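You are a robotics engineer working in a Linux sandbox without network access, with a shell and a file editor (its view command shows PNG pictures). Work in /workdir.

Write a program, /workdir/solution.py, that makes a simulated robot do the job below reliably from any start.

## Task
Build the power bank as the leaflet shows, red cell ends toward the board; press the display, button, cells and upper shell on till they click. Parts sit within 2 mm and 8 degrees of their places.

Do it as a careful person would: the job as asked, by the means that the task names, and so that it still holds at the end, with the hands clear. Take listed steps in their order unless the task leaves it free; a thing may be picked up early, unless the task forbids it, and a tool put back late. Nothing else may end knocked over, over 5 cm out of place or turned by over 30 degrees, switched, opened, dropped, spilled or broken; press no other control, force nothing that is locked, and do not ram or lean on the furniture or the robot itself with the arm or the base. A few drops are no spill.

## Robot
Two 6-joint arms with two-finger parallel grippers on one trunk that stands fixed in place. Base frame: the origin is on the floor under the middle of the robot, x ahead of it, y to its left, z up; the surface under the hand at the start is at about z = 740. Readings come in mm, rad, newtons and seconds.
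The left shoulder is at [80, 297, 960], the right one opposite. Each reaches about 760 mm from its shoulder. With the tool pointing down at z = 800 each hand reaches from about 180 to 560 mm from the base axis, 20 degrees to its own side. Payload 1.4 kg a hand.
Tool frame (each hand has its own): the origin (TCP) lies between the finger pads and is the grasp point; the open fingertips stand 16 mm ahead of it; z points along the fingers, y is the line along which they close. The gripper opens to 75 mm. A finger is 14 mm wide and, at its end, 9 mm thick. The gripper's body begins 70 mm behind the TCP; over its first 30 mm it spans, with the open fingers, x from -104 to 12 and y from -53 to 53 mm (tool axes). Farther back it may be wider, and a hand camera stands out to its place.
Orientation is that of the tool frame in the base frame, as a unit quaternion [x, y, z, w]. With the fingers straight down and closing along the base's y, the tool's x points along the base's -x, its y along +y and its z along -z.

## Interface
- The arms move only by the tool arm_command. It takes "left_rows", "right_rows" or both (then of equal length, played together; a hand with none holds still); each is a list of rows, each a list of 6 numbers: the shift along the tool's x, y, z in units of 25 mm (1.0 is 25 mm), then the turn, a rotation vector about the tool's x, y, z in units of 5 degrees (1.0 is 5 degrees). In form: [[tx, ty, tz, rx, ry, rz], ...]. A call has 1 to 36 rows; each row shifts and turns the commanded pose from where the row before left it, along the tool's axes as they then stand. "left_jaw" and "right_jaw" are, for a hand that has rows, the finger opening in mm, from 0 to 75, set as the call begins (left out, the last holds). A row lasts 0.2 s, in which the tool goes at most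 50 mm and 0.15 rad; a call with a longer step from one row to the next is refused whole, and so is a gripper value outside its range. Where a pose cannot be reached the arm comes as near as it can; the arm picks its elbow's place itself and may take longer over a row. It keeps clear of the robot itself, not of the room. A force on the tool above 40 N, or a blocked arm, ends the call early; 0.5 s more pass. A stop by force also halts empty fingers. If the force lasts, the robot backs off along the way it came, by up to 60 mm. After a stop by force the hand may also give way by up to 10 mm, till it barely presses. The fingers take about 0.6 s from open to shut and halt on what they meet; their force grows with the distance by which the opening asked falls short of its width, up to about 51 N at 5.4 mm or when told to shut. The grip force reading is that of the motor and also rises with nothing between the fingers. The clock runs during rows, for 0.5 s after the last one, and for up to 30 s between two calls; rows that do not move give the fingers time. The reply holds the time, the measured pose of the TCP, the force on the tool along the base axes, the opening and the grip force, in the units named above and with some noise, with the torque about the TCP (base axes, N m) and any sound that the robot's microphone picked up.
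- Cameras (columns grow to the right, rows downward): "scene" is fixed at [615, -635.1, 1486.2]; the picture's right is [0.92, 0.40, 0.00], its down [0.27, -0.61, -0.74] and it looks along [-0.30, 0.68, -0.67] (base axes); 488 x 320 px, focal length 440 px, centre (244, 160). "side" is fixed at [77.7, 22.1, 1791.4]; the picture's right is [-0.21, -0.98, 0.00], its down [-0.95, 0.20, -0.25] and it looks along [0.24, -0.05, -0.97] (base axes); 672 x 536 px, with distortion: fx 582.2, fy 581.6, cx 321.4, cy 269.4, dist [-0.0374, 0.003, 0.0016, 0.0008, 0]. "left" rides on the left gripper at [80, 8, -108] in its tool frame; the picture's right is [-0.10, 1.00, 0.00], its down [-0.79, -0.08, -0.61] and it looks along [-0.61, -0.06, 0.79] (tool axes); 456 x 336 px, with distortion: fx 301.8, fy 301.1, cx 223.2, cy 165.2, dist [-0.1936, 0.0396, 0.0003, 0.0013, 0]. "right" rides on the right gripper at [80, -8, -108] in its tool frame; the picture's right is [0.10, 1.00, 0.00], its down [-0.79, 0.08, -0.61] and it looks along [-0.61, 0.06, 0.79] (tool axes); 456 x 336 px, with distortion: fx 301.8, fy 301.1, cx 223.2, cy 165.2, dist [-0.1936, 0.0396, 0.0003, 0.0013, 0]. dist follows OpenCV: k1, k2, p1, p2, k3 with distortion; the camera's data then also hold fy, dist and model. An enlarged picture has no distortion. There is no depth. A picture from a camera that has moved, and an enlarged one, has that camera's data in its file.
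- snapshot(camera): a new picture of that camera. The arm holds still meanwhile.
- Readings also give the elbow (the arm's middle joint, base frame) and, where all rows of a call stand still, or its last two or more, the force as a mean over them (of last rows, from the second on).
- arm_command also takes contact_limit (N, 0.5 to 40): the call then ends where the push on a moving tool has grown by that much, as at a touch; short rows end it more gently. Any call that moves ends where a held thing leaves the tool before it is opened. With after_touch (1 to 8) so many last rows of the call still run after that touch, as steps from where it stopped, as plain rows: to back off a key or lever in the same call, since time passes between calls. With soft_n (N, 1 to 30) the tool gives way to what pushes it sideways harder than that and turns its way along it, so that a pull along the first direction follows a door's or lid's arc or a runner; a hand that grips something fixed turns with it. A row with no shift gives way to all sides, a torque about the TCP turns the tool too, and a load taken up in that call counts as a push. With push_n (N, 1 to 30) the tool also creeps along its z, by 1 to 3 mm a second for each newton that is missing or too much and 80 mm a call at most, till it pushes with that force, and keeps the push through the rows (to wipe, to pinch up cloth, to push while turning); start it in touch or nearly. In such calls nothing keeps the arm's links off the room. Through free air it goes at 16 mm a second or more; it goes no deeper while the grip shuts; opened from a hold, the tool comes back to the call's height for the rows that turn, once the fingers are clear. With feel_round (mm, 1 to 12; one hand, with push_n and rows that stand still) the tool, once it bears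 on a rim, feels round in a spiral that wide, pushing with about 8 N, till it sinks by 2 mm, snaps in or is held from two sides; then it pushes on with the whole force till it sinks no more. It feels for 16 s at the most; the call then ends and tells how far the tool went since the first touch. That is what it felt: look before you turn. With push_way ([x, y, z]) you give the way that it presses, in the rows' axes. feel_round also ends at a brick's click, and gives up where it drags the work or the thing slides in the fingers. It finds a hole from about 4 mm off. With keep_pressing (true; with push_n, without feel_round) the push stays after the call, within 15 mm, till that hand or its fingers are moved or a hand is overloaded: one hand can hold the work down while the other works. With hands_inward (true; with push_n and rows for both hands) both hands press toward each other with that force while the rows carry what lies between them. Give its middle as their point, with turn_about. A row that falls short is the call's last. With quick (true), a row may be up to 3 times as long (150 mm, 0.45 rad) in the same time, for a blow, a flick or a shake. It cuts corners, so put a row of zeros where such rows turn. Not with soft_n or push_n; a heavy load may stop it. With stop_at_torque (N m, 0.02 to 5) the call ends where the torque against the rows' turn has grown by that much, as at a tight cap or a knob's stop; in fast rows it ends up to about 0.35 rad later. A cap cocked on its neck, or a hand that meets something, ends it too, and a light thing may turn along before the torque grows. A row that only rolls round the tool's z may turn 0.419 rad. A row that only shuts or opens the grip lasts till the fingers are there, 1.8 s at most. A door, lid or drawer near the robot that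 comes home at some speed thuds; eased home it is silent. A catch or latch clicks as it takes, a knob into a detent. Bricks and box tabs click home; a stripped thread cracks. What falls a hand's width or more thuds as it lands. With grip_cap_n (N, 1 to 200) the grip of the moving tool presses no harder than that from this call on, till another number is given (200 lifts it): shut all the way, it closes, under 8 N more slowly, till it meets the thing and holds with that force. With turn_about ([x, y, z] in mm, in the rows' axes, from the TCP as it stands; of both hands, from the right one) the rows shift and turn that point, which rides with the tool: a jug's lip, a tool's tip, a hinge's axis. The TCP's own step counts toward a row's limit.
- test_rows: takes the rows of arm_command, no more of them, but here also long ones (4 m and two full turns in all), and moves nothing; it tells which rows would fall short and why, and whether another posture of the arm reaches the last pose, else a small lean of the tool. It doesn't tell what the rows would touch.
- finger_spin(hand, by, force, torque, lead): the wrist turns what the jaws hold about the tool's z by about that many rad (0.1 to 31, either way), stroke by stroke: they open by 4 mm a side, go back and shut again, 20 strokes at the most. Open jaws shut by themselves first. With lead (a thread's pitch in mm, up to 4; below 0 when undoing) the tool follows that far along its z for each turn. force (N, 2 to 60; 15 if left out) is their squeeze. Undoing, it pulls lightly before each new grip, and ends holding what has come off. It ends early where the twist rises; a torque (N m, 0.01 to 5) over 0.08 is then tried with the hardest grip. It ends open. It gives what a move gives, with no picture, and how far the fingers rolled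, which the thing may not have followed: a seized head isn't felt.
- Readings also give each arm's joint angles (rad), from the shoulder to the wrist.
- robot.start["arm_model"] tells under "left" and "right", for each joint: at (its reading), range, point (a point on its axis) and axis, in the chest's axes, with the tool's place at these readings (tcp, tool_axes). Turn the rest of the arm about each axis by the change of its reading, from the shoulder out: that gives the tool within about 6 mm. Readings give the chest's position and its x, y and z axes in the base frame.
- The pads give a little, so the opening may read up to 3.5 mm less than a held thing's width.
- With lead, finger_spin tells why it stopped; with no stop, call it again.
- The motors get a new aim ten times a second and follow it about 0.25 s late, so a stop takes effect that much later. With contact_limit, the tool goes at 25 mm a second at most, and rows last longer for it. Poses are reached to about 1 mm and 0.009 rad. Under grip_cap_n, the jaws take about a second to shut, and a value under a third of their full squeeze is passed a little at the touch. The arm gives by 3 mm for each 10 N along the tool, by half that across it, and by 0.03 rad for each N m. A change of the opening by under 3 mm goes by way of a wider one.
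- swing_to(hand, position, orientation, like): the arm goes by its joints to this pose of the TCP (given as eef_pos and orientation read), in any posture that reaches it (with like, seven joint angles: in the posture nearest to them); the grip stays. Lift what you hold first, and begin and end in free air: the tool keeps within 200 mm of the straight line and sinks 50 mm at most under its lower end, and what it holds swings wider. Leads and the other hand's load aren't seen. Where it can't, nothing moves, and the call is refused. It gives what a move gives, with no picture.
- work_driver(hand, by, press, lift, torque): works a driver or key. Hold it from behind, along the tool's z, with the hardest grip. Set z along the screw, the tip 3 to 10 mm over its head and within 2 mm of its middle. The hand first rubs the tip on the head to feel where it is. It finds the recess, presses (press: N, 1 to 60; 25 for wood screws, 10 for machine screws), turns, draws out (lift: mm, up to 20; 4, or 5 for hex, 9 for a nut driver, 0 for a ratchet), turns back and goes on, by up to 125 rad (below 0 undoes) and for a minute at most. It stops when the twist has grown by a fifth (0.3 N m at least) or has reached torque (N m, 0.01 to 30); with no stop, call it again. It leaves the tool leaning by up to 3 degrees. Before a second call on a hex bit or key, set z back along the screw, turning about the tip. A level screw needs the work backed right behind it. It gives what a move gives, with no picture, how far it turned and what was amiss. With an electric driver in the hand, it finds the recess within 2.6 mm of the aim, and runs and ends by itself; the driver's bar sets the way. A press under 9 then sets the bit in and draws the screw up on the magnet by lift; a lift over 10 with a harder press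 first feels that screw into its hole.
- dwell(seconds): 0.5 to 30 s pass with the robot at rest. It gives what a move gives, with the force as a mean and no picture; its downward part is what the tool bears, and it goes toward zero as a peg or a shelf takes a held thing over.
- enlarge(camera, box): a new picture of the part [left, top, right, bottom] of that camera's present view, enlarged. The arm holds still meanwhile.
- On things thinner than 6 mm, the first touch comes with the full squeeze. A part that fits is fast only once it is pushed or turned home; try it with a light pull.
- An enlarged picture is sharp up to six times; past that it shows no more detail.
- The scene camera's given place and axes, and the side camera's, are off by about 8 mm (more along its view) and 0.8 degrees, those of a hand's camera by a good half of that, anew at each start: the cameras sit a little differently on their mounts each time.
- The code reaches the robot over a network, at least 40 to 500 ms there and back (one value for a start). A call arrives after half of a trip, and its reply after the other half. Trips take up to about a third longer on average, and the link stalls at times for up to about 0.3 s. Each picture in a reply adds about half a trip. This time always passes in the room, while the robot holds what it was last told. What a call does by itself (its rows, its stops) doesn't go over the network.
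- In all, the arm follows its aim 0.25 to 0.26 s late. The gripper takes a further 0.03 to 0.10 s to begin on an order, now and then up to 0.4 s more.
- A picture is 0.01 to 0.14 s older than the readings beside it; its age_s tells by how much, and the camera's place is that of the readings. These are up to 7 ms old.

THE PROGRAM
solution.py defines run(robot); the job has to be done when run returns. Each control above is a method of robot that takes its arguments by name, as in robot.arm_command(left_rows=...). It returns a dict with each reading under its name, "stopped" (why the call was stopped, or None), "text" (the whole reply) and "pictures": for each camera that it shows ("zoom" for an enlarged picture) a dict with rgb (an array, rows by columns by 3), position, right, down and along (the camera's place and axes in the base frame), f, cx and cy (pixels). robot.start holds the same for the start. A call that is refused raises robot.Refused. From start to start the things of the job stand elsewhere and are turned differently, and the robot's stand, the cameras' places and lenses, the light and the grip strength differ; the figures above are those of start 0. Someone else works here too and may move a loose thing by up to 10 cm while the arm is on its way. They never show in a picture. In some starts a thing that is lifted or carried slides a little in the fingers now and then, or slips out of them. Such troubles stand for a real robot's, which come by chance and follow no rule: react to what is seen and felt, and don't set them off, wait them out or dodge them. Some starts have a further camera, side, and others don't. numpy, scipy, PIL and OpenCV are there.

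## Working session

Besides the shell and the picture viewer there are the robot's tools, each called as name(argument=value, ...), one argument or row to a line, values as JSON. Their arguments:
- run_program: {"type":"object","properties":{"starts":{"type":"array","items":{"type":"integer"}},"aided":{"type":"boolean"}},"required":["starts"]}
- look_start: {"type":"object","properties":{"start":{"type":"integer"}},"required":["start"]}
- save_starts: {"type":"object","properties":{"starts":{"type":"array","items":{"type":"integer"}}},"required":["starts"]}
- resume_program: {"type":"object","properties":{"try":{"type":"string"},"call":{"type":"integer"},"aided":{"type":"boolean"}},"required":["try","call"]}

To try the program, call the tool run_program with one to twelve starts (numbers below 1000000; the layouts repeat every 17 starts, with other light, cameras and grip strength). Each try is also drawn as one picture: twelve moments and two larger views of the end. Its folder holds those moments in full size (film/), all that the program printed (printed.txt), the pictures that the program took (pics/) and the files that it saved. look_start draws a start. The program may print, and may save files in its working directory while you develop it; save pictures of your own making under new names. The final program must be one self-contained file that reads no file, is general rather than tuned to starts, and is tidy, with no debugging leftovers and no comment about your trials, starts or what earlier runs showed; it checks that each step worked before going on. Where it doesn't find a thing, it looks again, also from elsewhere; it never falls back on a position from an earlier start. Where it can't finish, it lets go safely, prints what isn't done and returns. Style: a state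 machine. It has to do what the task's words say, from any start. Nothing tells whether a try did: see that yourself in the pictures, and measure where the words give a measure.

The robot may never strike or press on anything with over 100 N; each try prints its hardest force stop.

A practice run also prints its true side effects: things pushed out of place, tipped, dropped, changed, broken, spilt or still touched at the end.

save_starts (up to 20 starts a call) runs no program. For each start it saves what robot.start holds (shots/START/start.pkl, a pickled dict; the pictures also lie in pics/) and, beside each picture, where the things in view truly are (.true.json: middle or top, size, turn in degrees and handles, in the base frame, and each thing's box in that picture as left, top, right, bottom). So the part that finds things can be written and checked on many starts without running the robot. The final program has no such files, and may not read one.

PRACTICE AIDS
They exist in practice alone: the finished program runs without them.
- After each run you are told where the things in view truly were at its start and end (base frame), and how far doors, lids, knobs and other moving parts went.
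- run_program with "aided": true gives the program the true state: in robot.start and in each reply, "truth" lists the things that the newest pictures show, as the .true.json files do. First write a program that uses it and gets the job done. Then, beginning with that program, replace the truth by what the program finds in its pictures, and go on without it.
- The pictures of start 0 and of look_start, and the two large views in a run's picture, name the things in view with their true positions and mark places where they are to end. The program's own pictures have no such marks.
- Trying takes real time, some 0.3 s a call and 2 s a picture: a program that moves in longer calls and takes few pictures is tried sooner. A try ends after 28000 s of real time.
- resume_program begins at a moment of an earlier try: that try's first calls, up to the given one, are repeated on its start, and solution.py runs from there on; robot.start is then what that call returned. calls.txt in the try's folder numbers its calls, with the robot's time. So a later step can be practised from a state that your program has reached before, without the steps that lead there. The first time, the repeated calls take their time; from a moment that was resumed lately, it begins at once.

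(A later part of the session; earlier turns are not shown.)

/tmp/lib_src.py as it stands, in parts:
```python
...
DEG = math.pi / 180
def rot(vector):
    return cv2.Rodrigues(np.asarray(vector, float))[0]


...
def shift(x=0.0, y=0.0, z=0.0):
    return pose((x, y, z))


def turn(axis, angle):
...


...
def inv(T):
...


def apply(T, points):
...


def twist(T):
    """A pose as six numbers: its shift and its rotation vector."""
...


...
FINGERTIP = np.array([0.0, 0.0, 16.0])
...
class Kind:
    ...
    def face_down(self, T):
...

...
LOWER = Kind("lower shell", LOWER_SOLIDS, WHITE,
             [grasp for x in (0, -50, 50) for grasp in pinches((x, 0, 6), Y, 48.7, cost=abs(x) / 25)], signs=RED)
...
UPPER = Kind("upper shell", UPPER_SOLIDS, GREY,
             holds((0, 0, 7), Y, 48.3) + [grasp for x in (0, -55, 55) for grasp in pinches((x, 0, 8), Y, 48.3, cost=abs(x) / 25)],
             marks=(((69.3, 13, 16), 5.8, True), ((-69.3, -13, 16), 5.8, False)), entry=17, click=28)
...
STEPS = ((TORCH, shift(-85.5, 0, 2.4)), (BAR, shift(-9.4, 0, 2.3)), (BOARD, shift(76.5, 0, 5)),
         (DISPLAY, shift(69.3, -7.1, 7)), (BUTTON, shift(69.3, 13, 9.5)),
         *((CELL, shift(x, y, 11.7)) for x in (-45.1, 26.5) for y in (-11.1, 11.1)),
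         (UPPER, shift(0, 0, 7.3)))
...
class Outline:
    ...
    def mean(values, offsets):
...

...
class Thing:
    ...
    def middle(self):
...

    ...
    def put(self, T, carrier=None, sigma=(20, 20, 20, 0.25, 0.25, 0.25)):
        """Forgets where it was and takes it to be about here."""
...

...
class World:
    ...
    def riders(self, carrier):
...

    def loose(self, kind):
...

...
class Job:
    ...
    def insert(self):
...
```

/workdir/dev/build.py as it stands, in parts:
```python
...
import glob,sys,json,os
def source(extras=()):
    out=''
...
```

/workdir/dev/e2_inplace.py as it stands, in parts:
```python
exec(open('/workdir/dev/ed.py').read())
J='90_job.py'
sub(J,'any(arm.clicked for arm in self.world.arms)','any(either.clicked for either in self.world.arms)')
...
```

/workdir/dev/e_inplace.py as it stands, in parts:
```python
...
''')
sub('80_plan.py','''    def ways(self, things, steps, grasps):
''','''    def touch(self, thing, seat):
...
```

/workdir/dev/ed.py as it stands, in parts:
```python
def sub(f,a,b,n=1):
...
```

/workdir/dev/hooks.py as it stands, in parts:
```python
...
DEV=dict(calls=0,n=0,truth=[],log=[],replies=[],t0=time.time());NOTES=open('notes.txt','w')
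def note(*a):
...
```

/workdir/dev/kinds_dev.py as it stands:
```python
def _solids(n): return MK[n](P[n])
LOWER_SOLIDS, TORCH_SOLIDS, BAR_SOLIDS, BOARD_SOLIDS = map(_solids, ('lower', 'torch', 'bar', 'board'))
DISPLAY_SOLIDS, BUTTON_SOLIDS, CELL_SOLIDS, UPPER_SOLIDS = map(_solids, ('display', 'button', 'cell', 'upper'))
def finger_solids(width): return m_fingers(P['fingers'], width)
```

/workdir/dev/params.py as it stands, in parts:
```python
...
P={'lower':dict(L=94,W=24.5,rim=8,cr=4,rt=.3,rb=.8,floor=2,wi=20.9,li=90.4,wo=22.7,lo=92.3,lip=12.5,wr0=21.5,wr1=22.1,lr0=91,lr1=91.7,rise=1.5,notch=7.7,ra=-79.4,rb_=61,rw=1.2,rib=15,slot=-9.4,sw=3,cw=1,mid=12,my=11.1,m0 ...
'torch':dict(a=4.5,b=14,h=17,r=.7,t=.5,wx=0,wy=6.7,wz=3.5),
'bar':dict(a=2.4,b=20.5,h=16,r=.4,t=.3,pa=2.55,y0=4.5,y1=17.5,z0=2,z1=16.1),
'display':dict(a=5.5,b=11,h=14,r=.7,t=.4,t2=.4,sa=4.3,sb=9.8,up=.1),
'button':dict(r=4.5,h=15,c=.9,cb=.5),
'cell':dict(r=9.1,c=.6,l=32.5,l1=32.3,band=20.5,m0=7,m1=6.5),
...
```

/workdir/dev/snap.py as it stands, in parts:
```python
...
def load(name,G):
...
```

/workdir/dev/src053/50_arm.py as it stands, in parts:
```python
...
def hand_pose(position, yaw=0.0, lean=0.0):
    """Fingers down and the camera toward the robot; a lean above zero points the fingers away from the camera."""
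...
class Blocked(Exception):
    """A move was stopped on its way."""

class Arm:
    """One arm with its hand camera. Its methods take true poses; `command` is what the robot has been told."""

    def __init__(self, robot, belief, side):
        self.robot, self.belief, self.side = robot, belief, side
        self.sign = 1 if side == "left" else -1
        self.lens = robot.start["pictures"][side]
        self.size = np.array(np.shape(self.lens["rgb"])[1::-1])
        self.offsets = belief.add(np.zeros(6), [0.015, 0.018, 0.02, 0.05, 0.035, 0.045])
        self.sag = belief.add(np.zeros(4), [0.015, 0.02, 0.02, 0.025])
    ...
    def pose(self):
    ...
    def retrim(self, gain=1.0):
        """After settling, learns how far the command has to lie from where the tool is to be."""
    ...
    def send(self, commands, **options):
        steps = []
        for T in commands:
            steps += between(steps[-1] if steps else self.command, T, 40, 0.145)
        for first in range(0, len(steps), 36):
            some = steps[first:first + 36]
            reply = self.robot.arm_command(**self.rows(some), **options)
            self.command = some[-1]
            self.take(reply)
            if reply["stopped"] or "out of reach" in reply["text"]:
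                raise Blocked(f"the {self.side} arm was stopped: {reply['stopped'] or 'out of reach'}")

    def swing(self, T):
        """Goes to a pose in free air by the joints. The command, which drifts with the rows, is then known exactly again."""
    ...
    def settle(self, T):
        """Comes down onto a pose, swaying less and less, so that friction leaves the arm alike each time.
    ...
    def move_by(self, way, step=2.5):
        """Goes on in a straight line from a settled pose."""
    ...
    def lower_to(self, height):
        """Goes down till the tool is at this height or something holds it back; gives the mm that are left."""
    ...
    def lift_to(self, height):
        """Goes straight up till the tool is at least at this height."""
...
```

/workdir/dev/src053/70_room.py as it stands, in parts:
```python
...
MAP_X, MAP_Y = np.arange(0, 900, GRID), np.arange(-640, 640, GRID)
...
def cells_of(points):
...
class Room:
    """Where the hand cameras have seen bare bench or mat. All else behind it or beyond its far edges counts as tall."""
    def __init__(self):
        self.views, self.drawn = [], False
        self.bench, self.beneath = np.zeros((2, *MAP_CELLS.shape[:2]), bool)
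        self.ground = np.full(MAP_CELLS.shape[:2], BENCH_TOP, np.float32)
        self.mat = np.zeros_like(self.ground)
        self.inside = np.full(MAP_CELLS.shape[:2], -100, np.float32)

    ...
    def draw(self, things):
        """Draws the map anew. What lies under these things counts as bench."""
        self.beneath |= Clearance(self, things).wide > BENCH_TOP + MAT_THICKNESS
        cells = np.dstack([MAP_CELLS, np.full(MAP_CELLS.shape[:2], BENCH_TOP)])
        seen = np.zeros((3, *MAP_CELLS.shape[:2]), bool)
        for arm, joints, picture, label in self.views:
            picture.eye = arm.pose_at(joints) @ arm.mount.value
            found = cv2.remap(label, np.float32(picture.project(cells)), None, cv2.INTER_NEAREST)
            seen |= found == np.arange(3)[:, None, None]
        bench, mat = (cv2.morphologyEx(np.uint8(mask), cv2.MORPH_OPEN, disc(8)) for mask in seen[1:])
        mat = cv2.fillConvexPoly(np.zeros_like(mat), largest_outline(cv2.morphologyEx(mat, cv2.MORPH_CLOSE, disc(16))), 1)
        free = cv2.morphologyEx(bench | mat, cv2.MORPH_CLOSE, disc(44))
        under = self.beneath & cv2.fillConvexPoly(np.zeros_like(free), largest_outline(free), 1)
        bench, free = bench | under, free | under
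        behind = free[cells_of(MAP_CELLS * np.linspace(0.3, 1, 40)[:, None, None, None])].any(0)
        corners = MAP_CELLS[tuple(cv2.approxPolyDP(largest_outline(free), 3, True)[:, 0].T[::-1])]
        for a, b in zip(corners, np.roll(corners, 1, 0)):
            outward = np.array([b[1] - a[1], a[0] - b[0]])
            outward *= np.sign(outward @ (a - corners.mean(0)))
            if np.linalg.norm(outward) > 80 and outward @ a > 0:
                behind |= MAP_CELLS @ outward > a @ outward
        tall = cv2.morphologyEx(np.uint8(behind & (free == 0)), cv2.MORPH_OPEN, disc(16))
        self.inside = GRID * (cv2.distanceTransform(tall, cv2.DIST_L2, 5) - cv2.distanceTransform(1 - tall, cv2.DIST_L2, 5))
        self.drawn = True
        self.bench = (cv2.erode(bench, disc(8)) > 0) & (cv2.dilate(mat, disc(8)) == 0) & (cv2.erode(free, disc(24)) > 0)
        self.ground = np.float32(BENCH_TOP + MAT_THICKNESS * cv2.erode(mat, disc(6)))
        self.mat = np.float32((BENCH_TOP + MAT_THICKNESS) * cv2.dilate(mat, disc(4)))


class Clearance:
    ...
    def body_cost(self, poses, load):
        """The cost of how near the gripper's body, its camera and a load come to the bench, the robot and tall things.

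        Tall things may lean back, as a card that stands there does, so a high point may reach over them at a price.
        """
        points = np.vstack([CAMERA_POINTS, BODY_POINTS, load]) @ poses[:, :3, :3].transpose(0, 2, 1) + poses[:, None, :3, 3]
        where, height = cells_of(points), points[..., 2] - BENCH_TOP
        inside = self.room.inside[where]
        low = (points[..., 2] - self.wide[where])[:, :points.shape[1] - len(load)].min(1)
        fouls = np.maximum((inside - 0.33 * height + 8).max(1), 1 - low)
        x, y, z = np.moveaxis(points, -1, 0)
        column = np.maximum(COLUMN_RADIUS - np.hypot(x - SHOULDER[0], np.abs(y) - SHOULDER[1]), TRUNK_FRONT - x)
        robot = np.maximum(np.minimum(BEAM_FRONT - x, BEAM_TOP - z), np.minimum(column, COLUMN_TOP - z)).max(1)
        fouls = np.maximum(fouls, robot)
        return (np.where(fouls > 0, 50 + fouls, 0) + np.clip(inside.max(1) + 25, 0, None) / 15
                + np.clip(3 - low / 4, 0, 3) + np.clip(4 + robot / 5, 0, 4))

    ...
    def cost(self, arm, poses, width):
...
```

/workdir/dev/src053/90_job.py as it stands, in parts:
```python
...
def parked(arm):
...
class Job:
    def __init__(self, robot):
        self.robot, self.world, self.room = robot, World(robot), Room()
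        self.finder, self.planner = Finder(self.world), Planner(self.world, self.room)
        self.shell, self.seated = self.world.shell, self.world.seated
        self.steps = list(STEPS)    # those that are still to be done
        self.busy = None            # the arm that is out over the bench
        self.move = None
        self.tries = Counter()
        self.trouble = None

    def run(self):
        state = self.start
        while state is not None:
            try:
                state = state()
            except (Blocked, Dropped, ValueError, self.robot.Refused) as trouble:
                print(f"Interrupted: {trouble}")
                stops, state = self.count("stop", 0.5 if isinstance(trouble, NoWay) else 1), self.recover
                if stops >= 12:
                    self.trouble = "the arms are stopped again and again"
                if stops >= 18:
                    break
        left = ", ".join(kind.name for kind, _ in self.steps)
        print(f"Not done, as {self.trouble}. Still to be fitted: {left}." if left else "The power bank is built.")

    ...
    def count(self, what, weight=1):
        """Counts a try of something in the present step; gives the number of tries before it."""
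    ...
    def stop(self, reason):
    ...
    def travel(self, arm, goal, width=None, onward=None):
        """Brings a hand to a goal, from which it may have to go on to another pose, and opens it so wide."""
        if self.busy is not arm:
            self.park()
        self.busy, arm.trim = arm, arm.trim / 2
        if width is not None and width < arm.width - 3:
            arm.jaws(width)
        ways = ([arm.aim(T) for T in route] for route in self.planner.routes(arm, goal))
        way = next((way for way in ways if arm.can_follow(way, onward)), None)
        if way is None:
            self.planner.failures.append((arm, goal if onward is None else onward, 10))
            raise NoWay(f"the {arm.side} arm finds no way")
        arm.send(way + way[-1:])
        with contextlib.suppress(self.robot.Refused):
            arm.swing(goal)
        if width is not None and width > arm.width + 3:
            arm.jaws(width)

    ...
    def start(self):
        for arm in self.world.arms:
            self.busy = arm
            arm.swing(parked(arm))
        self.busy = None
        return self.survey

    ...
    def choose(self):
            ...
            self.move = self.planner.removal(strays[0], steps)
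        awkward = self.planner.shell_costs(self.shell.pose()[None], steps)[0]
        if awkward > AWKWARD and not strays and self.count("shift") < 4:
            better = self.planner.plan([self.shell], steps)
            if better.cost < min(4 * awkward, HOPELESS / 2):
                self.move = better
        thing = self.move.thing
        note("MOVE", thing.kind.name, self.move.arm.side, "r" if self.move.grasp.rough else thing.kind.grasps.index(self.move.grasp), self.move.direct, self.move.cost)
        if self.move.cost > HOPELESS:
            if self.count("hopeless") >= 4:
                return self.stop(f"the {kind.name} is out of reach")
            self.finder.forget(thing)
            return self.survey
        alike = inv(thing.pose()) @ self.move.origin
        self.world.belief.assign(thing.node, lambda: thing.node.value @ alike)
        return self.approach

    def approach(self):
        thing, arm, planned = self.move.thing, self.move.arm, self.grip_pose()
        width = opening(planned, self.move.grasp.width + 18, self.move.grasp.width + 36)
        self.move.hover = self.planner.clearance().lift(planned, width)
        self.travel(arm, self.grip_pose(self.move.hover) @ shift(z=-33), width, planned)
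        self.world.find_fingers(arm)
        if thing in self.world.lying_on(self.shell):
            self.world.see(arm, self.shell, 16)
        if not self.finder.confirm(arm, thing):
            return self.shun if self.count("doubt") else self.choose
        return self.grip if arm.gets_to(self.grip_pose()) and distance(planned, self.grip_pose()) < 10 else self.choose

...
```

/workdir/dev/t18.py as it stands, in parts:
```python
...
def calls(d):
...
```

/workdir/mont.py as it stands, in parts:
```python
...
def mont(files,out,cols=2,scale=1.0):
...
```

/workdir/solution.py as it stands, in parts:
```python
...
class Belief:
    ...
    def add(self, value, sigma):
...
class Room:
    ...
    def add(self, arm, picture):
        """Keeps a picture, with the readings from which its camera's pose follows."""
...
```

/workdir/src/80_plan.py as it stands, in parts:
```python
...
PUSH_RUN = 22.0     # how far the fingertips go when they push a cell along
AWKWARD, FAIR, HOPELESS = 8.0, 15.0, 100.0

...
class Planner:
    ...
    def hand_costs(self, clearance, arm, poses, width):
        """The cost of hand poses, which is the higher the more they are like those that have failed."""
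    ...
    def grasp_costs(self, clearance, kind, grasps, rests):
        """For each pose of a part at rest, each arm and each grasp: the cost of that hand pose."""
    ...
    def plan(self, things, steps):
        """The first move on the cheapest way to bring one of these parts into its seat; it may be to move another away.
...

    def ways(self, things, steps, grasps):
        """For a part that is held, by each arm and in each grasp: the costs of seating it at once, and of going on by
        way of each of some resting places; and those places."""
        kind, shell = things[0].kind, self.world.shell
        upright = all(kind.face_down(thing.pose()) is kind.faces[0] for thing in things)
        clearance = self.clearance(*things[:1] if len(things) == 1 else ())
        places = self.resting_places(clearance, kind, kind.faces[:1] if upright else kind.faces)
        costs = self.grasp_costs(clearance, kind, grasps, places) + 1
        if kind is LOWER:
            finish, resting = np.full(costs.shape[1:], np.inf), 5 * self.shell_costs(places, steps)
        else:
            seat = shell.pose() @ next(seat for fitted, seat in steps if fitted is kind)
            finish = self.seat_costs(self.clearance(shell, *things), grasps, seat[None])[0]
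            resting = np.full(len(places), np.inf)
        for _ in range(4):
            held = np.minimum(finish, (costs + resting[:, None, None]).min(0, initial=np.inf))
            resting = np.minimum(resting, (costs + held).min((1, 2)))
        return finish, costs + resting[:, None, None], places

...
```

```bash
cd /workdir; cat dev/ed.py; sed -n 96,116p src/23_kinds.py; cat dev/snap.py; sed -n 245,266p runs/055_start714/calls.txt | tr '\n' ';'; rm -f tmp/*; python3 - <<'E'
import sys,glob,json,os; sys.path.insert(0,'.')
from mont import mont
fs=sorted(glob.glob('runs/055_start714/pics/*_zoom.png'),key=lambda f:int(os.path.basename(f).split('_')[0]))
L=[l.split() for l in open('runs/055_start714/calls.txt') if l.split()[-1]=='enlarge']
print(len(fs),len(L))
k=[i for i,l in enumerate(L) if int(l[0])<259][-1]
sel=fs[k-4:k+4]
for f,l in zip(sel,L[k-4:k+4]):
    j=json.load(open(f.replace('.png','.json')));print(l[0],[round(x) for x in j['position']],[round(x,2) for x in j['along']],[round(x,2) for x in j['right']])
mont(sel,'tmp/m.png',4,0.8)
E
sed -n 60,140p src/65_search.py
```

```text
def sub(f,a,b,n=1):
    f='/workdir/src/'+f if '/' not in f else f
    s=open(f).read();assert s.count(a)>=1,(f,a);open(f,'w').write(s.replace(a,b) if n==0 else s.replace(a,b,n))
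def cut(f,a,b,new):
    """replaces from the start of a up to the start of b"""
    f='/workdir/src/'+f if '/' not in f else f
    s=open(f).read();i=s.index(a);j=s.index(b,i+1) if b else len(s);open(f,'w').write(s[:i]+new+s[j:])
               faces=(-Z, Z, X, Y), turns=HALF_TURNS, entry=8, click=12)
BUTTON = Kind("button", BUTTON_SOLIDS, RED,
              holds((0, 0, 9), X, 8.9) + pinches((0, 0, 8.5), Y, 8.9),
              faces=(-Z, Z, X), turns=tuple(turn(Z, a) for a in np.arange(12) * 30 * DEG), spin=2,
              marks=(((0, 0, 15), 2.4, False), ((0, 0, 0), 2.4, True)), entry=6, click=12)
CELL = Kind("cell", CELL_SOLIDS, PURPLE,
            holds((0, 0, -2), Y, 18.4, shallower=3.5) + pinches((0, 0, 0), Y, 18.4, 4) + pinches((0, 0, 0), X, 65, cost=0.5),
            spin=0, number=4, entry=16, release=4, play=1.8, click=18)
UPPER = Kind("upper shell", UPPER_SOLIDS, GREY,
             holds((0, 0, 7), Y, 48.3) + [grasp for x in (0, -55, 55) for grasp in pinches((x, 0, 8), Y, 48.3, cost=abs(x) / 25)],
             marks=(((69.3, 13, 16), 5.8, True), ((-69.3, -13, 16), 5.8, False)), entry=17, click=28)
KINDS = (LOWER, UPPER, BOARD, TORCH, CELL, DISPLAY, BAR, BUTTON)

# The leaflet's steps: each part with its seat in the lower shell, whose x points to the board.
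STEPS = ((TORCH, shift(-85.5, 0, 2.4)), (BAR, shift(-9.4, 0, 2.3)), (BOARD, shift(76.5, 0, 5)),
         (DISPLAY, shift(69.3, -7.1, 7)), (BUTTON, shift(69.3, 13, 9.5)),
         *((CELL, shift(x, y, 11.7)) for x in (-45.1, 26.5) for y in (-11.1, 11.1)),
         (UPPER, shift(0, 0, 7.3)))


"""snap.py RUN [upto]: replays a run and pickles the state (room, things, arms) to /workdir/snaps/RUN_upto.pkl; load(name) rebuilds a Job in the present source."""
import sys,pickle,os,types
sys.path.insert(0,'/workdir/dev')
import numpy as np
def save(run,upto=None):
    from replay import replay
    G=replay('/workdir/runs/'+run,upto);job=G['DEV']['job'];w=job.world
    S=dict(run=run,room={k:getattr(job.room,k) for k in('bench','ground','inside','mat') if hasattr(job.room,k)},nodes=[n.value for n in w.belief.nodes],cov=w.belief.cov,
           things=[(t.known,None if t.carrier is None else 'shell' if t.carrier is w.shell else t.carrier.side) for t in w.things],
           seated={k:w.things.index(t) for k,t in enumerate(w.seated)},arms=[dict(joints=a.joints,command=a.command,trim=a.trim,balance=a.balance,width=a.width) for a in w.arms],
           start=job.robot.start)
    os.makedirs('/workdir/snaps',exist_ok=True);pickle.dump(S,open('/workdir/snaps/%s_%s.pkl'%(run,upto or 'end'),'wb'))
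def load(name,G):
    S=pickle.load(open('/workdir/snaps/%s.pkl'%name,'rb'))
    job=G['Job'](types.SimpleNamespace(start=S['start'],Refused=Exception));w=job.world
    for k,v in S['room'].items(): setattr(job.room,k,v)
    job.room.drawn=True
    for n,v in zip(w.belief.nodes,S['nodes']): n.value=v
    w.belief.cov=S['cov']
    for t,(known,c) in zip(w.things,S['things']): t.known=known;t.carrier={None:None,'shell':w.shell,'left':w.arms[0],'right':w.arms[1]}[c]
    for k,i in S['seated'].items(): w.seated.append(w.things[i])
    for a,d in zip(w.arms,S['arms']): a.__dict__.update(d)
    return job
if __name__=='__main__': save(sys.argv[1],int(sys.argv[2]) if len(sys.argv)>2 else None)
245 438.6 s arm_command;246 440.5 s arm_command;247 443.4 s arm_command;248 443.6 s enlarge;249 445.4 s test_rows;250 448.9 s arm_command;251 449.9 s swing_to;252 450.1 s enlarge;253 456.7 s arm_command;254 459.2 s arm_command;255 461.1 s arm_command;256 462.8 s arm_command;257 464.5 s arm_command;258 466.3 s arm_command;259 467.2 s arm_command;260 468.9 s arm_command;261 470.6 s swing_to;262 470.8 s enlarge;263 471.2 s enlarge;264 472.7 s test_rows;265 477.2 s arm_command;266 478.2 s swing_to;243 243
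238 [282, 199, 905] [0.71, 0.23, -0.67] [-0.36, 0.93, -0.06]
240 [281, 199, 870] [0.69, 0.23, -0.68] [-0.36, 0.93, -0.05]
242 [282, 198, 868] [0.7, 0.22, -0.68] [-0.36, 0.93, -0.06]
248 [284, 200, 881] [0.7, 0.22, -0.68] [-0.36, 0.93, -0.06]
252 [231, -6, 910] [0.41, 0.47, -0.78] [-0.81, 0.57, -0.09]
262 [228, -4, 926] [0.4, 0.47, -0.79] [-0.82, 0.57, -0.07]
263 [228, -4, 926] [0.4, 0.47, -0.79] [-0.82, 0.57, -0.07]
267 [270, 108, 905] [0.56, -0.39, -0.73] [0.57, 0.82, 0.01]
        return (own - spill) / (counted + spill + 1), (inside & self.visible).sum() / (inside.sum() + 1)


def mark_evidence(picture, T, others, middle, radius, hole):
    """From -1 to 1: whether a round hole, or a plain place, shows where it should; 0 where that is out of sight."""
    angles = np.arange(24) * 15 * DEG
    rings = np.array([0.2, 0.45, 0.7, 1.25, 1.5])[:, None, None] * np.c_[np.cos(angles), np.sin(angles), 0 * angles]
    points = apply(T, middle + radius * rings).reshape(-1, 3)
    pixels = picture.project(points)
    facing = unit(picture.eye[:3, 3] - apply(T, middle)) @ T[:3, 2] * (1 if middle[2] > 0 else -1)
    hidden = picture.render(others, pixels)[0] < apply(inv(picture.eye), points)[:, 2] - 3
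    if facing * radius * picture.scale(points[0]) < 2 or facing < 0.25 or hidden.any() or not picture.holds(pixels).all():
        return 0.0
    tone = cv2.remap(picture.tone[..., 0], np.float32(pixels[None]), None, cv2.INTER_LINEAR).reshape(5, -1)
    off = np.abs(tone - np.median(tone[3:]))
    inside, rim = off[:3].mean(), off[3:].mean()
    return float(np.clip((inside - 1.5 * rim - 0.04 if hole else 0.1 - inside - rim) / 0.05, -1, 1))


def likeness(picture, kind, shape, T, others):
    alike, in_view = Window(picture, kind, shape, apply(T, shape.middle), others, 4, shape.reach / 70).likeness(T)
    return alike + 0.1 * sum(mark_evidence(picture, T, others, *mark) for mark in kind.marks), in_view


@dataclass
class Match:
    fit: Fit
    likeness: float
    in_view: float

    def sure(self):
        return (self.likeness > min(0.45, 0.8 - self.fit.support / 2) and self.fit.support > 0.6
                and self.fit.weakest > 0.42 and self.fit.count >= 15 and self.in_view > 0.7)

    def rank(self):
        return self.likeness + (self.fit.support + self.fit.weakest) / 4 + 0.03 * self.fit.T[2, 2]


def recognise(picture, kind, shape, point, others, tumbled=False):
    """Tries a shape in all the ways in which it can rest near a point, or has tumbled there; gives the best match."""
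    window = Window(picture, kind, shape, point + 8 * Z, others, shape.reach, shape.reach / 22)
    guesses = []
    for face in kind.faces:
        yaws = np.arange(1 if kind.spin is not None and face[kind.spin] and not tumbled else 24) * 15 * DEG
        tilts = [about(shape.middle, axis, angle * DEG) for number, axis in enumerate(np.eye(3)) for angle in (-28, 28)
                 if tumbled and not axis @ face and number != kind.spin]
        for tilt in [SAME, *tilts]:
            tries = [window.best_shift(kind.resting(face, point, yaw) @ tilt) for yaw in yaws]
            guesses += [(score, T) for k, (score, T) in enumerate(tries)
                        if score >= max(tries[k - 1][0], tries[(k + 1) % len(tries)][0])]
    guesses.sort(key=lambda guess: -guess[0])
    matches = []
    for score, T in guesses[:10 if tumbled else 6]:
        if score < 0.7 * guesses[0][0]:
            break
        near = Window(picture, kind, shape, apply(T, shape.middle), others, shape.reach / 6, shape.reach / 35)
        for axis in (Z, X, Y, Z, X, Y) if tumbled else (Z,):
            turned = (about(apply(T, shape.middle), axis, angle * DEG) @ T for angle in (0, -3, 3, -6, 6, -9, 9))
            T = max(map(near.best_shift, turned), key=lambda guess: guess[0])[1]
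        tilt = 0.05 if shape.reach > 50 else 0.12
        fit = fit_shape(picture, shape, T, T, np.diag(np.square([5, 5, 5, tilt, tilt, tilt])), others)
        matches.append(Match(fit, *likeness(picture, kind, shape, fit.T, others)))
    return max(matches, default=Match(Fit(SAME), -1, 0), key=Match.rank)


def patches(picture, kind, scene, shell=None):
    """Points under the patches of a kind's colour that lie amid bench or mat, or on a shell; the largest first."""
    own, ground, covered = picture.suits(kind.colour), picture.suits(BACKGROUND), picture.covered(scene, 5)
    mask, upon = (own > 0.1) & (own > ground), np.zeros_like(covered)
    if shell is not None:
        upon = picture.covered([shell], 5) & ~picture.covered([entry for entry in scene if entry[0] is not shell[0]], 3)
        thick = np.ones((math.ceil(2.5 * picture.scale(shell[1][:3, 3])),) * 2)
        upon &= cv2.morphologyEx(np.uint8(mask & (own > picture.suits(WHITE))), cv2.MORPH_OPEN, thick) > 0
    mask = cv2.morphologyEx(np.uint8(mask & ~covered | upon), cv2.MORPH_CLOSE, np.ones((3, 3)))
    _, labels, sizes, centres = cv2.connectedComponentsWithStats(mask)
    reach, found = kind.shape.reach, []
    ring = (reach + 8) * np.array([(math.cos(a), math.sin(a), 0) for a in np.arange(24) * 15 * DEG])
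    for (_, _, width, height, area), centre, raised in zip(sizes[1:], centres[1:], np.bincount(labels.ravel(), upon.ravel())[1:]):
        point = picture.onto_plane(centre, BENCH_TOP + 8 + 7 * raised / area)[0]
        scale = picture.scale(point)
        if (area < max(5, (0.15 * reach * scale) ** 2) or max(width, height) > (3 * reach * kind.number + 10) * scale
```

View /workdir/tmp/m.png

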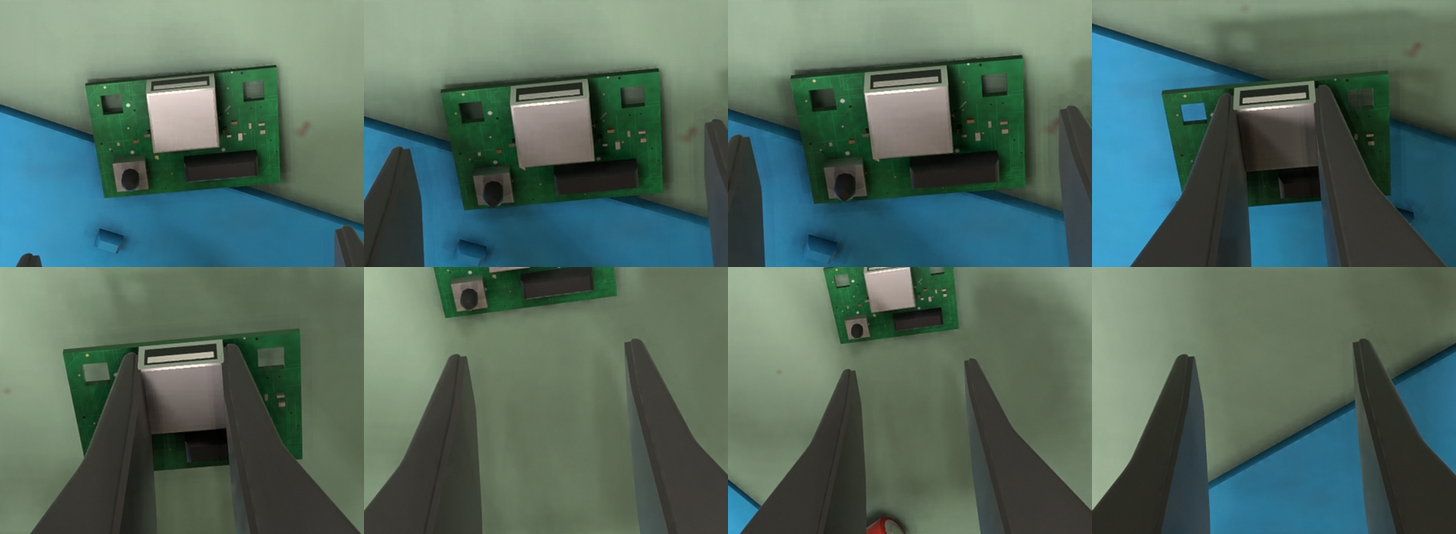

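```bash
cd /workdir; diff -rq src dev/src053; python3 - <<'E'
import sys; sys.path.insert(0,'dev')
from ed import sub
sub('70_room.py','''        self.mat = np.zeros_like(self.ground)
''','''        self.mat, self.leaning = np.zeros((2, *self.ground.shape), np.float32)
''')
sub('70_room.py','''        self.drawn = True
''','''        ahead, leftward = np.gradient(cv2.blur(self.inside, (9, 9)))
        self.leaning, self.drawn = np.float32(0.33 * (leftward < 2 * np.abs(ahead))), True
''')
sub('70_room.py','''so a high point may reach over them at a price.
''','''so a high point may reach over them at a price;
        the wall at the side does not.
''')
sub('70_room.py','(inside - 0.33 * height + 8)','(inside - self.room.leaning[where] * height + 8)')
sub('50_arm.py','''class Arm:
''','''class Bumped(Blocked):
    """A move was stopped by something that the hand met."""


class Arm:
''')
sub('50_arm.py','''                raise Blocked(f"the {self.side} arm was stopped: {reply['stopped'] or 'out of reach'}")
''','''                why = reply["stopped"] or "out of reach"
                raise (Bumped if "force" in why else Blocked)(f"the {self.side} arm was stopped: {why}")
''')
sub('80_plan.py','''AWKWARD, FAIR''','''DRAG_RUN = 70.0     # how far they draw a part out of a corner
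AWKWARD, FAIR''')
sub('80_plan.py','''    def ways(self, things''','''    def way_out(self, thing):
        """For a flat part that lies where no hand can get about it: an arm, a pose of its shut fingertips on the part,
        and the way along which they draw it to where it can be taken. None where that would not help."""
        kind, T, clearance = thing.kind, thing.pose(), self.clearance(thing)
        if kind.face_down(T) is not kind.faces[0]:
            return None
        top = np.linspace(kind.shape.low, kind.shape.high, 13)
        top = apply(T, np.array([(x, y, top[-1, 2]) for x in top[:, 0] for y in top[:, 1]])).reshape(13, 13, 3)
        ways = [DRAG_RUN * rot(angle * DEG * Z) @ X for angle in range(0, 360, 15)]
        ways = [way for way in ways if not np.maximum(clearance.near, self.room.mat)[cells_of(top + way)].any()
                and self.room.bench[cells_of(top + way)].mean() > 0.8]
        rests = np.array([shift(*way) @ T for way in (0 * X, *ways)])
        present, *picks = self.grasp_costs(clearance, kind, kind.grasps, rests).min((1, 2))
        if not min(picks, default=np.inf) < present - FAIR:
            return None
        way, spots = ways[np.argmin(picks)], top[2:-2, 4:-4:2].reshape(-1, 3)
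        poses = np.array([hand_pose(spot, yaw * DEG, lean * DEG) @ shift(*-FINGERTIP)
                          for spot in spots for yaw in range(-90, 91, 10) for lean in (-15, 0, 15, 30)])
        costs = np.array([self.hand_costs(clearance, arm, poses, 0) + clearance.cost(arm, shift(*way) @ poses, 0)
                          for arm in self.world.arms]) + np.linalg.norm(poses[:, :3, 3] - thing.middle(), axis=1) / 40
        side, number = np.unravel_index(costs.argmin(), costs.shape)
        note("WAY OUT", present, min(picks), costs.min(), way, poses[number])
        return (self.world.arms[side], poses[number], way) if costs.min() < HOPELESS / 2 else None

    def ways(self, things''')
sub('90_job.py','''        self.move = None
''','''        self.aimed = None           # the pose that it last set out for
        self.move = None
''')
sub('90_job.py','''                stops, state = self.count("stop", 0.5 if isinstance(trouble, NoWay) else 1), self.recover
''','''                if isinstance(trouble, Bumped):
                    self.planner.failures.append((self.busy, self.aimed, HOPELESS / 4))
                stops, state = self.count("stop", {NoWay: 0.5, Bumped: 4}.get(type(trouble), 1)), self.recover
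''')
sub('90_job.py','''        self.busy, arm.trim = arm, arm.trim / 2
''','''        self.busy, self.aimed, arm.trim = arm, goal if onward is None else onward, arm.trim / 2
''')
sub('90_job.py','(arm, goal if onward is None else onward, 10)','(arm, self.aimed, 10)')
sub('90_job.py','''        if self.move.cost > HOPELESS:
''','''        if thing.kind is UPPER and self.move.cost > HOPELESS / 4 and self.count("drag") < 3:
            return self.drag
        return self.set_out

    def set_out(self):
        """Begins the planned move, or looks again where it is hopeless."""
        thing = self.move.thing
        if self.move.cost > HOPELESS:
''')
sub('90_job.py','return self.stop(f"the {kind.name} is out of reach")','return self.stop(f"the {self.steps[0][0].name} is out of reach")')
sub('90_job.py','''    def approach(self):
''','''    def drag(self):
        """Draws a flat part out of a corner with the fingertips on its top; then has it looked at anew."""
        thing = self.move.thing
        if (plan := self.planner.way_out(thing)) is None:
            return self.set_out
        arm, T, way = plan
        self.travel(arm, shift(z=45) @ T, 0, T)
        arm.settle(shift(z=14) @ T)
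        arm.retrim()
        arm.lower_to(T[2, 3] - 10)
        arm.move_by(-6 * Z)
        note("DRAG from", twist(inv(T) @ arm.pose()), arm.push)
        arm.move_by(way, 4)
        note("DRAG to", arm.pose()[:3, 3] - T[:3, 3], arm.push)
        thing.put(shift(*way) @ thing.pose())
        thing.confirmed = False
        arm.lift_to(T[2, 3] + 40)
        return self.choose

    def approach(self):
''')
sub('90_job.py','''            self.busy = arm
            arm.swing(parked(arm))''','''            self.busy, self.aimed = arm, parked(arm)
            arm.swing(self.aimed)''')
open('dev/corner.py','w').write('''# ---- resume tests ----
_run=run
_draw=Room.draw
_send=Arm.send
def send(self,commands,**k):
    try: _send(self,commands,**k)
    finally:
        r=DEV['replies'][-1][2]
        if np.linalg.norm(r[self.side+'_force'])>14: note('  FORCE',np.array(r[self.side+'_force']),self.pose()[:3,3])
Arm.send=send
def run(robot):
    if robot.start['time_s']<600:
        keys=('left_eef_pos','left_force','left_torque','left_width','left_grasp_force')
        print({k:robot.start[k] for k in keys})
        r=robot.dwell(seconds=0.5);print({k:r[k] for k in keys})
        r=robot.arm_command(left_rows=[[0]*6],left_jaw=r['left_width']+13,grip_cap_n=200);print({k:r[k] for k in keys},r['stopped'])
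        return
    robot.start['pictures']={s:robot.snapshot(camera=s)['pictures'][s] for s in('left','right')}
    init=Job.__init__
    def init2(self,robot):
        init(self,robot)
        self.shell.put(pose((267,-23,740))@turn(Z,-99*DEG),None,(3,3,2,.02,.02,.03));self.shell.confirmed=True
        while len(self.steps)>1:
            kind,seat=self.steps.pop(0);t=self.world.loose(kind)[0];t.put(seat,self.shell,np.zeros(6));self.seated.append(t)
        Room.draw=lambda room,things:_draw(room,self.world.riders(None) if not room.drawn else things)
    Job.__init__=init2
    try: _run(robot)
    finally:
        j=DEV['job'];pickle.dump((j.room.inside,j.room.bench,j.room.mat),open('room.pkl','wb'))
''')
open('dev/p9.py','w').write('''import sys,time;sys.path.insert(0,'/workdir/dev')
import build,snap
G={};exec(build.source(None),G);globals().update(G)
for name in sys.argv[1:]:
    job=snap.load(name,G);r=job.room;P=job.planner
    if not hasattr(r,'mat') or r.mat.shape!=r.inside.shape: continue
    a,l=np.gradient(cv2.blur(r.inside,(9,9)));new=np.float32(0.33*(l<2*np.abs(a)))
    row=r.inside[150];print(name,'wall at x=300:',MAP_Y[320:][(row[320:]>0).argmax()],flush=True)
    for t in job.world.riders(None):
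        if t.middle()[1]<200 or t.kind is LOWER: continue
        out=[]
        for lean in (np.full_like(new,0.33),new):
            r.leaning=lean;m=P.plan([t],list(STEPS));out.append('%s %s %.1f'%(m.thing.kind.name,m.direct,m.cost))
        print('   ',t.kind.name,t.middle().round(),out,flush=True)
''')
E
grep -n "self.low\|self.high" src/20_shapes.py | head -4; python3 dev/build.py dev/hooks.py dev/corner.py; sed -n 150,230p src/65_search.py; (timeout 280 python3 dev/p9.py 053_start565_125 034_start183_161 024_start91_124 023_start68_88 023_start75_127 023_start83_233 019_start8_232 019_start16_289 019_start11_584 > tmp/p9.txt 2>&1 &) ; sleep 12; cat tmp/p9.txt
```

```text
65:        self.low, self.high = self.points.min(0), self.points.max(0)
66:        self.middle = (self.low + self.high) / 2
67:        self.reach = float(np.linalg.norm(self.high - self.middle))
68:        self.corners = box(0, *zip(self.low, self.high))[1]
def ground_under(picture, shape, T, others):
    """What a thing rests on, judged by the colours about its foot."""
    rim = outline_of(apply(T, shape.corners), 8)
    away = rim - rim.mean(0)
    rim += 4 * away / np.linalg.norm(away, axis=1, keepdims=True)
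    pixels = picture.project(np.c_[rim, np.full(len(rim), BENCH_TOP)])
    _, colours, owner, _ = picture.render([(shape, T), *others], pixels)
    free = picture.holds(pixels) & (owner != 0) & (colours != UNKNOWN)
    bench, mat = (picture.suits(colour, pixels[free]) for colour in (BENCH, MAT))
    bench, mat = (((a > b) & (a > 0.005)).sum() / (free.sum() + 0.1) for a, b in ((bench, mat), (mat, bench)))
    if bench + mat < 0.6:
        return Ground(5, 6, 0.25)
    return Ground() if mat < 0.03 and bench > 0.8 else Ground(MAT_THICKNESS * mat / (bench + mat), 1.3, 0.05)


class Finder:
    def __init__(self, world):
        self.world = world
        self.misses = []    # kinds and places at which a thing was looked for closely, in vain
        self.leads = []     # kinds and places that are worth a closer look, each with its promise

    def adopt(self, arm, thing, picture, match):
        ground = ground_under(picture, self.world.whole_shape(thing), match.fit.T, self.world.scene(arm, thing))
        thing.put(match.fit.T)
        thing.confirmed = False
        self.world.take_in(arm, thing, picture, match.fit)
        thing.rest(ground)

    def match(self, arm, thing, picture, point):
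        """The best match near a point. A thing that has been lost may have fallen, and lie in any way."""
        shape, others = self.world.whole_shape(thing), self.world.scene(arm, thing)
        match = recognise(picture, thing.kind, shape, point, others)
        if self.was_lost(thing.kind) and match.likeness > 0.1 and match.rank() < 1.25:
            tumbled = recognise(picture, thing.kind, shape, point, others, True)
            match = tumbled if tumbled.rank() > match.rank() + 0.08 else match
        return match

    def was_lost(self, kind):
        return any(lost is kind for lost, _ in self.misses)

    def examine(self, arm, thing, point):
        """Looks closely at a point, and takes a thing to lie there if it surely shows."""
        shape = self.world.whole_shape(thing)
        for _ in range(2):
            picture = arm.picture([point + 8 * Z], 1.2 * shape.reach + 12)
            match = self.match(arm, thing, picture, point)
            middle = apply(match.fit.T, shape.middle)
            if match.likeness < 0.3 or picture.holds(picture.project(apply(match.fit.T, shape.points))).all():
                break
            point = np.r_[middle[:2], point[2]]
        misses = sum(kind is thing.kind and np.linalg.norm(middle - place) < 12 for kind, place in self.misses)
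        if match.sure() and misses < 4:
            self.adopt(arm, thing, picture, match)
        elif match.likeness > 0.35 and match.fit.support > 0.4 and not misses:
            self.leads.append((match.rank(), thing.kind, middle))

    def best_leads(self, kinds):
        """Takes the few most promising places for these kinds off the list."""
        places = []
        for _, kind, place in sorted(self.leads, key=lambda lead: -lead[0]):
            if kind in kinds and all(np.linalg.norm(place - other) > 50 for other in places):
                places.append(place)
        self.leads = [lead for lead in self.leads if lead[1] not in kinds]
        return places[:3]

    def in_view(self, arm, thing, picture):
        corners = apply(thing.pose(), thing.kind.shape.corners)
        hidden = picture.render(robot_shapes(arm), picture.project(corners))[2] >= 0
        return (np.abs(arm.pixels(corners) - 0.5) < 0.48).all() and not hidden.any()

    def spot(self, arm, picture):
        """Goes through a wide picture: measures the loose things known to be in it, and seeks the missing ones."""
        for kind in KINDS:
            for thing in self.world.loose(kind):
                picture.eye = arm.eye()
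                if thing.known and thing.carrier is None and self.in_view(arm, thing, picture):
                    thing.known = self.world.see(arm, thing)
        for kind in KINDS:
            tried, shell = [], self.world.shell
            upon = (LOWER.shape, shell.pose()) if shell.known and self.was_lost(kind) else None
            while missing := [thing for thing in self.world.loose(kind) if not thing.known]:
053_start565_125 wall at x=300: 0.0
    upper shell [657. 212. 748.] ['upper shell False 10.3', 'upper shell False 10.3']
    cell [504. 207. 749.] ['cell True 2.6', 'cell True 2.6']
034_start183_161 wall at x=300: 524.0
024_start91_124 wall at x=300: 490.0
Traceback (most recent call last):
  File "/workdir/dev/p9.py", line 13, in <module>
    r.leaning=lean;m=P.plan([t],list(STEPS));out.append('%s %s %.1f'%(m.thing.kind.name,m.direct,m.cost))
                     ~~~~~~^^^^^^^^^^^^^^^^^
  File "<string>", line 1830, in plan
  File "<string>", line 1908, in cheapest
  File "<string>", line 1895, in ways
  File "<string>", line 1786, in grasp_costs
  File "<string>", line 1714, in sight_cost
ValueError: matmul: Input operand 1 has a mismatch in its core dimension 0, with gufunc signature (n?,k),(k,m?)->(n?,m?) (size 6 is different from 4)
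```

resume_program(
  try="runs/055_start713",
  call=662,
  aided=false,
)

```text
start 713: the program ran to its end; ended at 1816 s after 446 calls; force stops 0; side effects: pb cell is still touched; pb cell is still touched; picture: runs/056_start713/film.png
truly, at the start (base frame, mm): white lower shell middle [275.0, -23.0, 747.0], turned -101.0 degrees; black contact bar middle [421.0, -160.0, 742.0], turned 79.0 degrees; yellow torch module middle [203.0, 141.0, 748.0], turned 102.0 degrees; green charger board middle [533.0, 82.0, 744.0], turned -164.0 degrees; blue charge display middle [494.0, 185.0, 749.0], turned -108.0 degrees; red button cap middle [249.0, 158.0, 748.0], turned -49.0 degrees; purple cell middle [462.0, 87.0, 752.0], turned 79.0 degrees; purple cell middle [305.0, -156.0, 749.0], turned -165.0 degrees; purple cell middle [273.0, 145.0, 749.0], turned 107.0 degrees; purple cell middle [484.0, -199.0, 749.0], turned 2.0 degrees; grey upper shell middle [301.0, 327.0, 748.0], turned 44.0 degrees; red banana plug middle [379.0, -328.0, 745.0], turned -90.0 degrees; red test lead middle [270.0, -360.0, 743.0]; red banana plug middle [379.0, -392.0, 745.0], turned -90.0 degrees; leaflet middle [682.0, 43.0, 873.0], turned -91.0 degrees
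truly, at the end (base frame, mm): white lower shell middle [287.0, -26.0, 747.0], turned -105.0 degrees; black contact bar middle [291.0, -11.0, 756.0], turned 1.0 degrees; yellow torch module middle [308.0, 57.0, 751.0], turned -105.0 degrees; green charger board middle [257.0, -123.0, 751.0], turned -105.0 degrees; blue charge display middle [264.0, -93.0, 752.0], turned 77.0 degrees; red button cap middle [270.0, -125.0, 762.0], turned 43.0 degrees; purple cell middle [67.0, -66.0, 149.0], turned -132.0 degrees; purple cell middle [79.0, 53.0, 100.0], turned -55.0 degrees; purple cell middle [285.0, 19.0, 756.0], turned -111.0 degrees; purple cell middle [276.0, -51.0, 760.0], turned -96.0 degrees; grey upper shell middle [248.0, 395.0, 748.0], turned 57.0 degrees; red test lead middle [270.0, -360.0, 743.0]; red banana plug middle [379.0, -328.0, 745.0], turned -90.0 degrees; red banana plug middle [379.0, -392.0, 745.0], turned -90.0 degrees; black banana plug middle [380.0, -458.0, 745.0], turned -90.0 degrees
Not done, as the lower shell was not found. Still to be fitted: upper shell.
```

```bash
cd /workdir; d=$(ls -td runs/* | head -1); echo $d; grep -v "  see\|  rec" $d/notes.txt | cut -c1-230 | head -90
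```

```text
runs/056_start713
33 UNSEEN lower shell 0.16 62 [-9.3 27.6 -3.7 | 3.9 -0.6 1.5]
444 left offsets [-3.0, -5.0, -4.0, 4.0, -7.0, -3.0] sag [1.1, 0.5, 0.2, -0.1] stand [-1.9, 0.0, -3.9]
444 right offsets [-4.0, 3.0, 6.0, 21.0, -17.0, 18.0] sag [0.1, -0.7, 0.1, -0.0] stand [8.5, -2.4, -0.5]
444 real time 1309.47
```

```bash
cd /workdir; cp dev/final_b.py solution.py; for d in runs/054_* runs/055_*; do echo $d $(stat -c %y $d/solution.py | cut -c12-19) $(ls -tr $d/pics | head -1 | xargs -I{} stat -c %y $d/pics/{} | cut -c12-19) $(stat -c %y $d/film.png | cut -c12-19); done; cat > dev/p10.py <<'E'
import sys,time,pickle;sys.path.insert(0,'/workdir/dev')
import build,snap
G={};exec(build.source(()),G);G['note']=lambda *a:print(*[np.round(x,2).tolist() if not isinstance(x,str) else x for x in a]);globals().update({k:v for k,v in G.items() if k!='__name__'})
job=snap.load('034_start183_161',G);r=job.room;P=job.planner;w=job.world
r.inside,r.bench,r.mat=pickle.load(open('/workdir/runs/056_start713/room.pkl','rb'))
r.ground=np.maximum(r.mat,740).astype('f4')
a,l=np.gradient(cv2.blur(r.inside,(9,9)));new=np.float32(0.33*(l<2*np.abs(a)))
print('wall',[MAP_Y[320:][(r.inside[k][320:]>0).argmax()] for k in (125,150,175,200)])
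for t in w.things: t.known=False
w.seated.clear()
w.shell.put(pose((267,-23,740))@turn(Z,-99*DEG));u=w.things[1]
for x,y,yaw in ((248,395,57),(301,327,44)):
    u.put(pose((x,y,740))@turn(Z,yaw*DEG))
    for lean in (np.full_like(new,0.33),new):
        r.leaning=lean;m=P.plan([u],list(STEPS[-1:]));print(x,y,m.direct,round(m.cost,1),(m.origin@m.grasp.G)[:3,3].round(),(m.origin@m.grasp.G)[:3,2].round(2),flush=True)
    if m.cost>25: t=time.time();o=P.way_out(u);print(o and o[0].side,time.time()-t)
E
timeout 60 python3 dev/p10.py; python3 - <<'E'
import json,glob
for n in range(17):
    for f in glob.glob(f'/workdir/shots/{n}/pics/*scene*.true.json'):
        j=json.load(open(f));j=j if isinstance(j,list) else j.get('things',j)
        try: print(n,[(t['name'][:10],t['middle'][:2]) for t in j if t.get('middle',[0,0])[1]>330])
        except Exception as e: print(n,e)
E
```

```text
runs/054_start700 04:26:08 00:00:00 00:00:00
runs/054_start701 04:26:12 00:00:00 00:00:00
runs/054_start702 04:25:29 00:00:00 00:00:00
runs/054_start703 04:26:08 00:00:00 00:00:00
runs/054_start704 04:26:12 00:00:00 00:00:00
runs/054_start705 04:25:48 00:00:00 00:00:00
runs/054_start706 04:25:30 00:00:00 00:00:00
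runs/054_start707 04:25:30 00:00:00 00:00:00
runs/054_start708 04:25:50 00:00:00 00:00:00
runs/054_start709 04:25:50 00:00:00 00:00:00
runs/054_start710 04:25:30 00:00:00 00:00:00
runs/054_start711 04:25:48 00:00:00 00:00:00
runs/055_start712 04:59:00 00:00:00 00:00:00
runs/055_start713 04:59:11 00:00:00 00:00:00
runs/055_start714 04:59:00 00:00:00 00:00:00
runs/055_start715 04:59:00 00:00:00 00:00:00
runs/055_start716 04:58:59 00:00:00 00:00:00
wall [np.float64(496.0), np.float64(490.0), np.float64(498.0), np.float64(498.0)]
248 395 True 8.4 [248. 395. 763.] [ 0.  0. -1.]
248 395 True 76.1 [246. 392. 763.] [ 0.13  0.2  -0.97]
WAY OUT 72.22 1.0 1.73 [35.0, -60.62, 0.0] [[-0.33, 0.94, -0.09, 249.42], [0.91, 0.34, 0.24, 391.11], [0.26, 0.0, -0.97, 771.63], [0.0, 0.0, 0.0, 1.0]]
left 0.6111819744110107
301 327 True 2.0 [301. 327. 763.] [ 0.  0. -1.]
301 327 True 2.0 [301. 327. 763.] [ 0.  0. -1.]
0 []
1 []
2 []
3 []
4 []
5 []
6 []
7 []
8 []
9 []
10 []
11 []
12 []
13 []
14 []
15 []
16 []
```

```bash
cd /workdir; python3 dev/build.py; cp solution.py dev/final_c.py; grep -c "note(" solution.py; awk 'length>132' solution.py | wc -l; for r in 045 047 048 049 054 055; do echo $r $(ls -d runs/${r}_* | wc -l) $(stat -c %y runs/${r}_*/solution.py | cut -c12-19 | sort | head -1) $(stat -c %y runs/${r}_* | cut -c12-19 | sort | tr '\n' ' '); done; python3 - <<'E'
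import json,glob
for n in range(17):
    f=glob.glob(f'/workdir/shots/{n}/pics/*.true.json');s=set()
    for g in f:
        j=json.load(open(g))
        L=j if isinstance(j,list) else next(v for v in j.values() if isinstance(v,list))
        for t in L:
            m=t.get('middle') or t.get('top')
            if m and m[1]>330 and 'leaf' not in str(t): s.add((str(t.get('name',t.get('what','')))[:10],m[0],m[1]))
    print(n,s)
E
```

```text
0
1
045 12 00:54:04 01:12:26 01:14:29 01:15:03 01:17:27 01:18:31 01:19:55 01:20:03 01:20:30 01:21:03 01:22:12 01:25:19 01:41:43
047 6 02:19:57 02:41:04 02:41:57 02:44:17 02:44:30 02:46:21 02:46:24
048 12 02:49:13 03:05:47 03:05:54 03:07:06 03:08:34 03:10:08 03:10:14 03:10:43 03:10:49 03:11:12 03:11:21 03:12:55 03:13:25
049 12 03:15:06 03:36:01 03:37:02 03:37:45 03:37:52 03:38:18 03:38:55 03:39:13 03:41:28 03:41:52 03:43:17 03:43:45 03:46:31
054 12 04:25:29 04:43:26 04:45:39 04:46:39 04:50:52 04:50:58 04:51:49 04:52:37 04:53:54 04:54:23 04:55:08 04:56:16 04:56:56
055 5 04:58:59 05:15:35 05:16:20 05:16:23 05:20:15 05:22:19
0 set()
1 set()
2 set()
3 set()
4 set()
5 set()
6 set()
7 set()
8 set()
9 set()
10 set()
11 set()
12 set()
13 set()
14 set()
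15 set()
16 set()
```

```bash
cd /workdir; awk 'length>132{print length": "$0}' solution.py dev/final_b.py; diff dev/final_b.py solution.py | grep -c '^>'
```

```text
134:         return [(x, sign * (width / 2 + y), z) for x, y in ((front, inner), (front - bevel, outer), (back, inner), (back + 2, outer))]
134:         return [(x, sign * (width / 2 + y), z) for x, y in ((front, inner), (front - bevel, outer), (back, inner), (back + 2, outer))]
69
```

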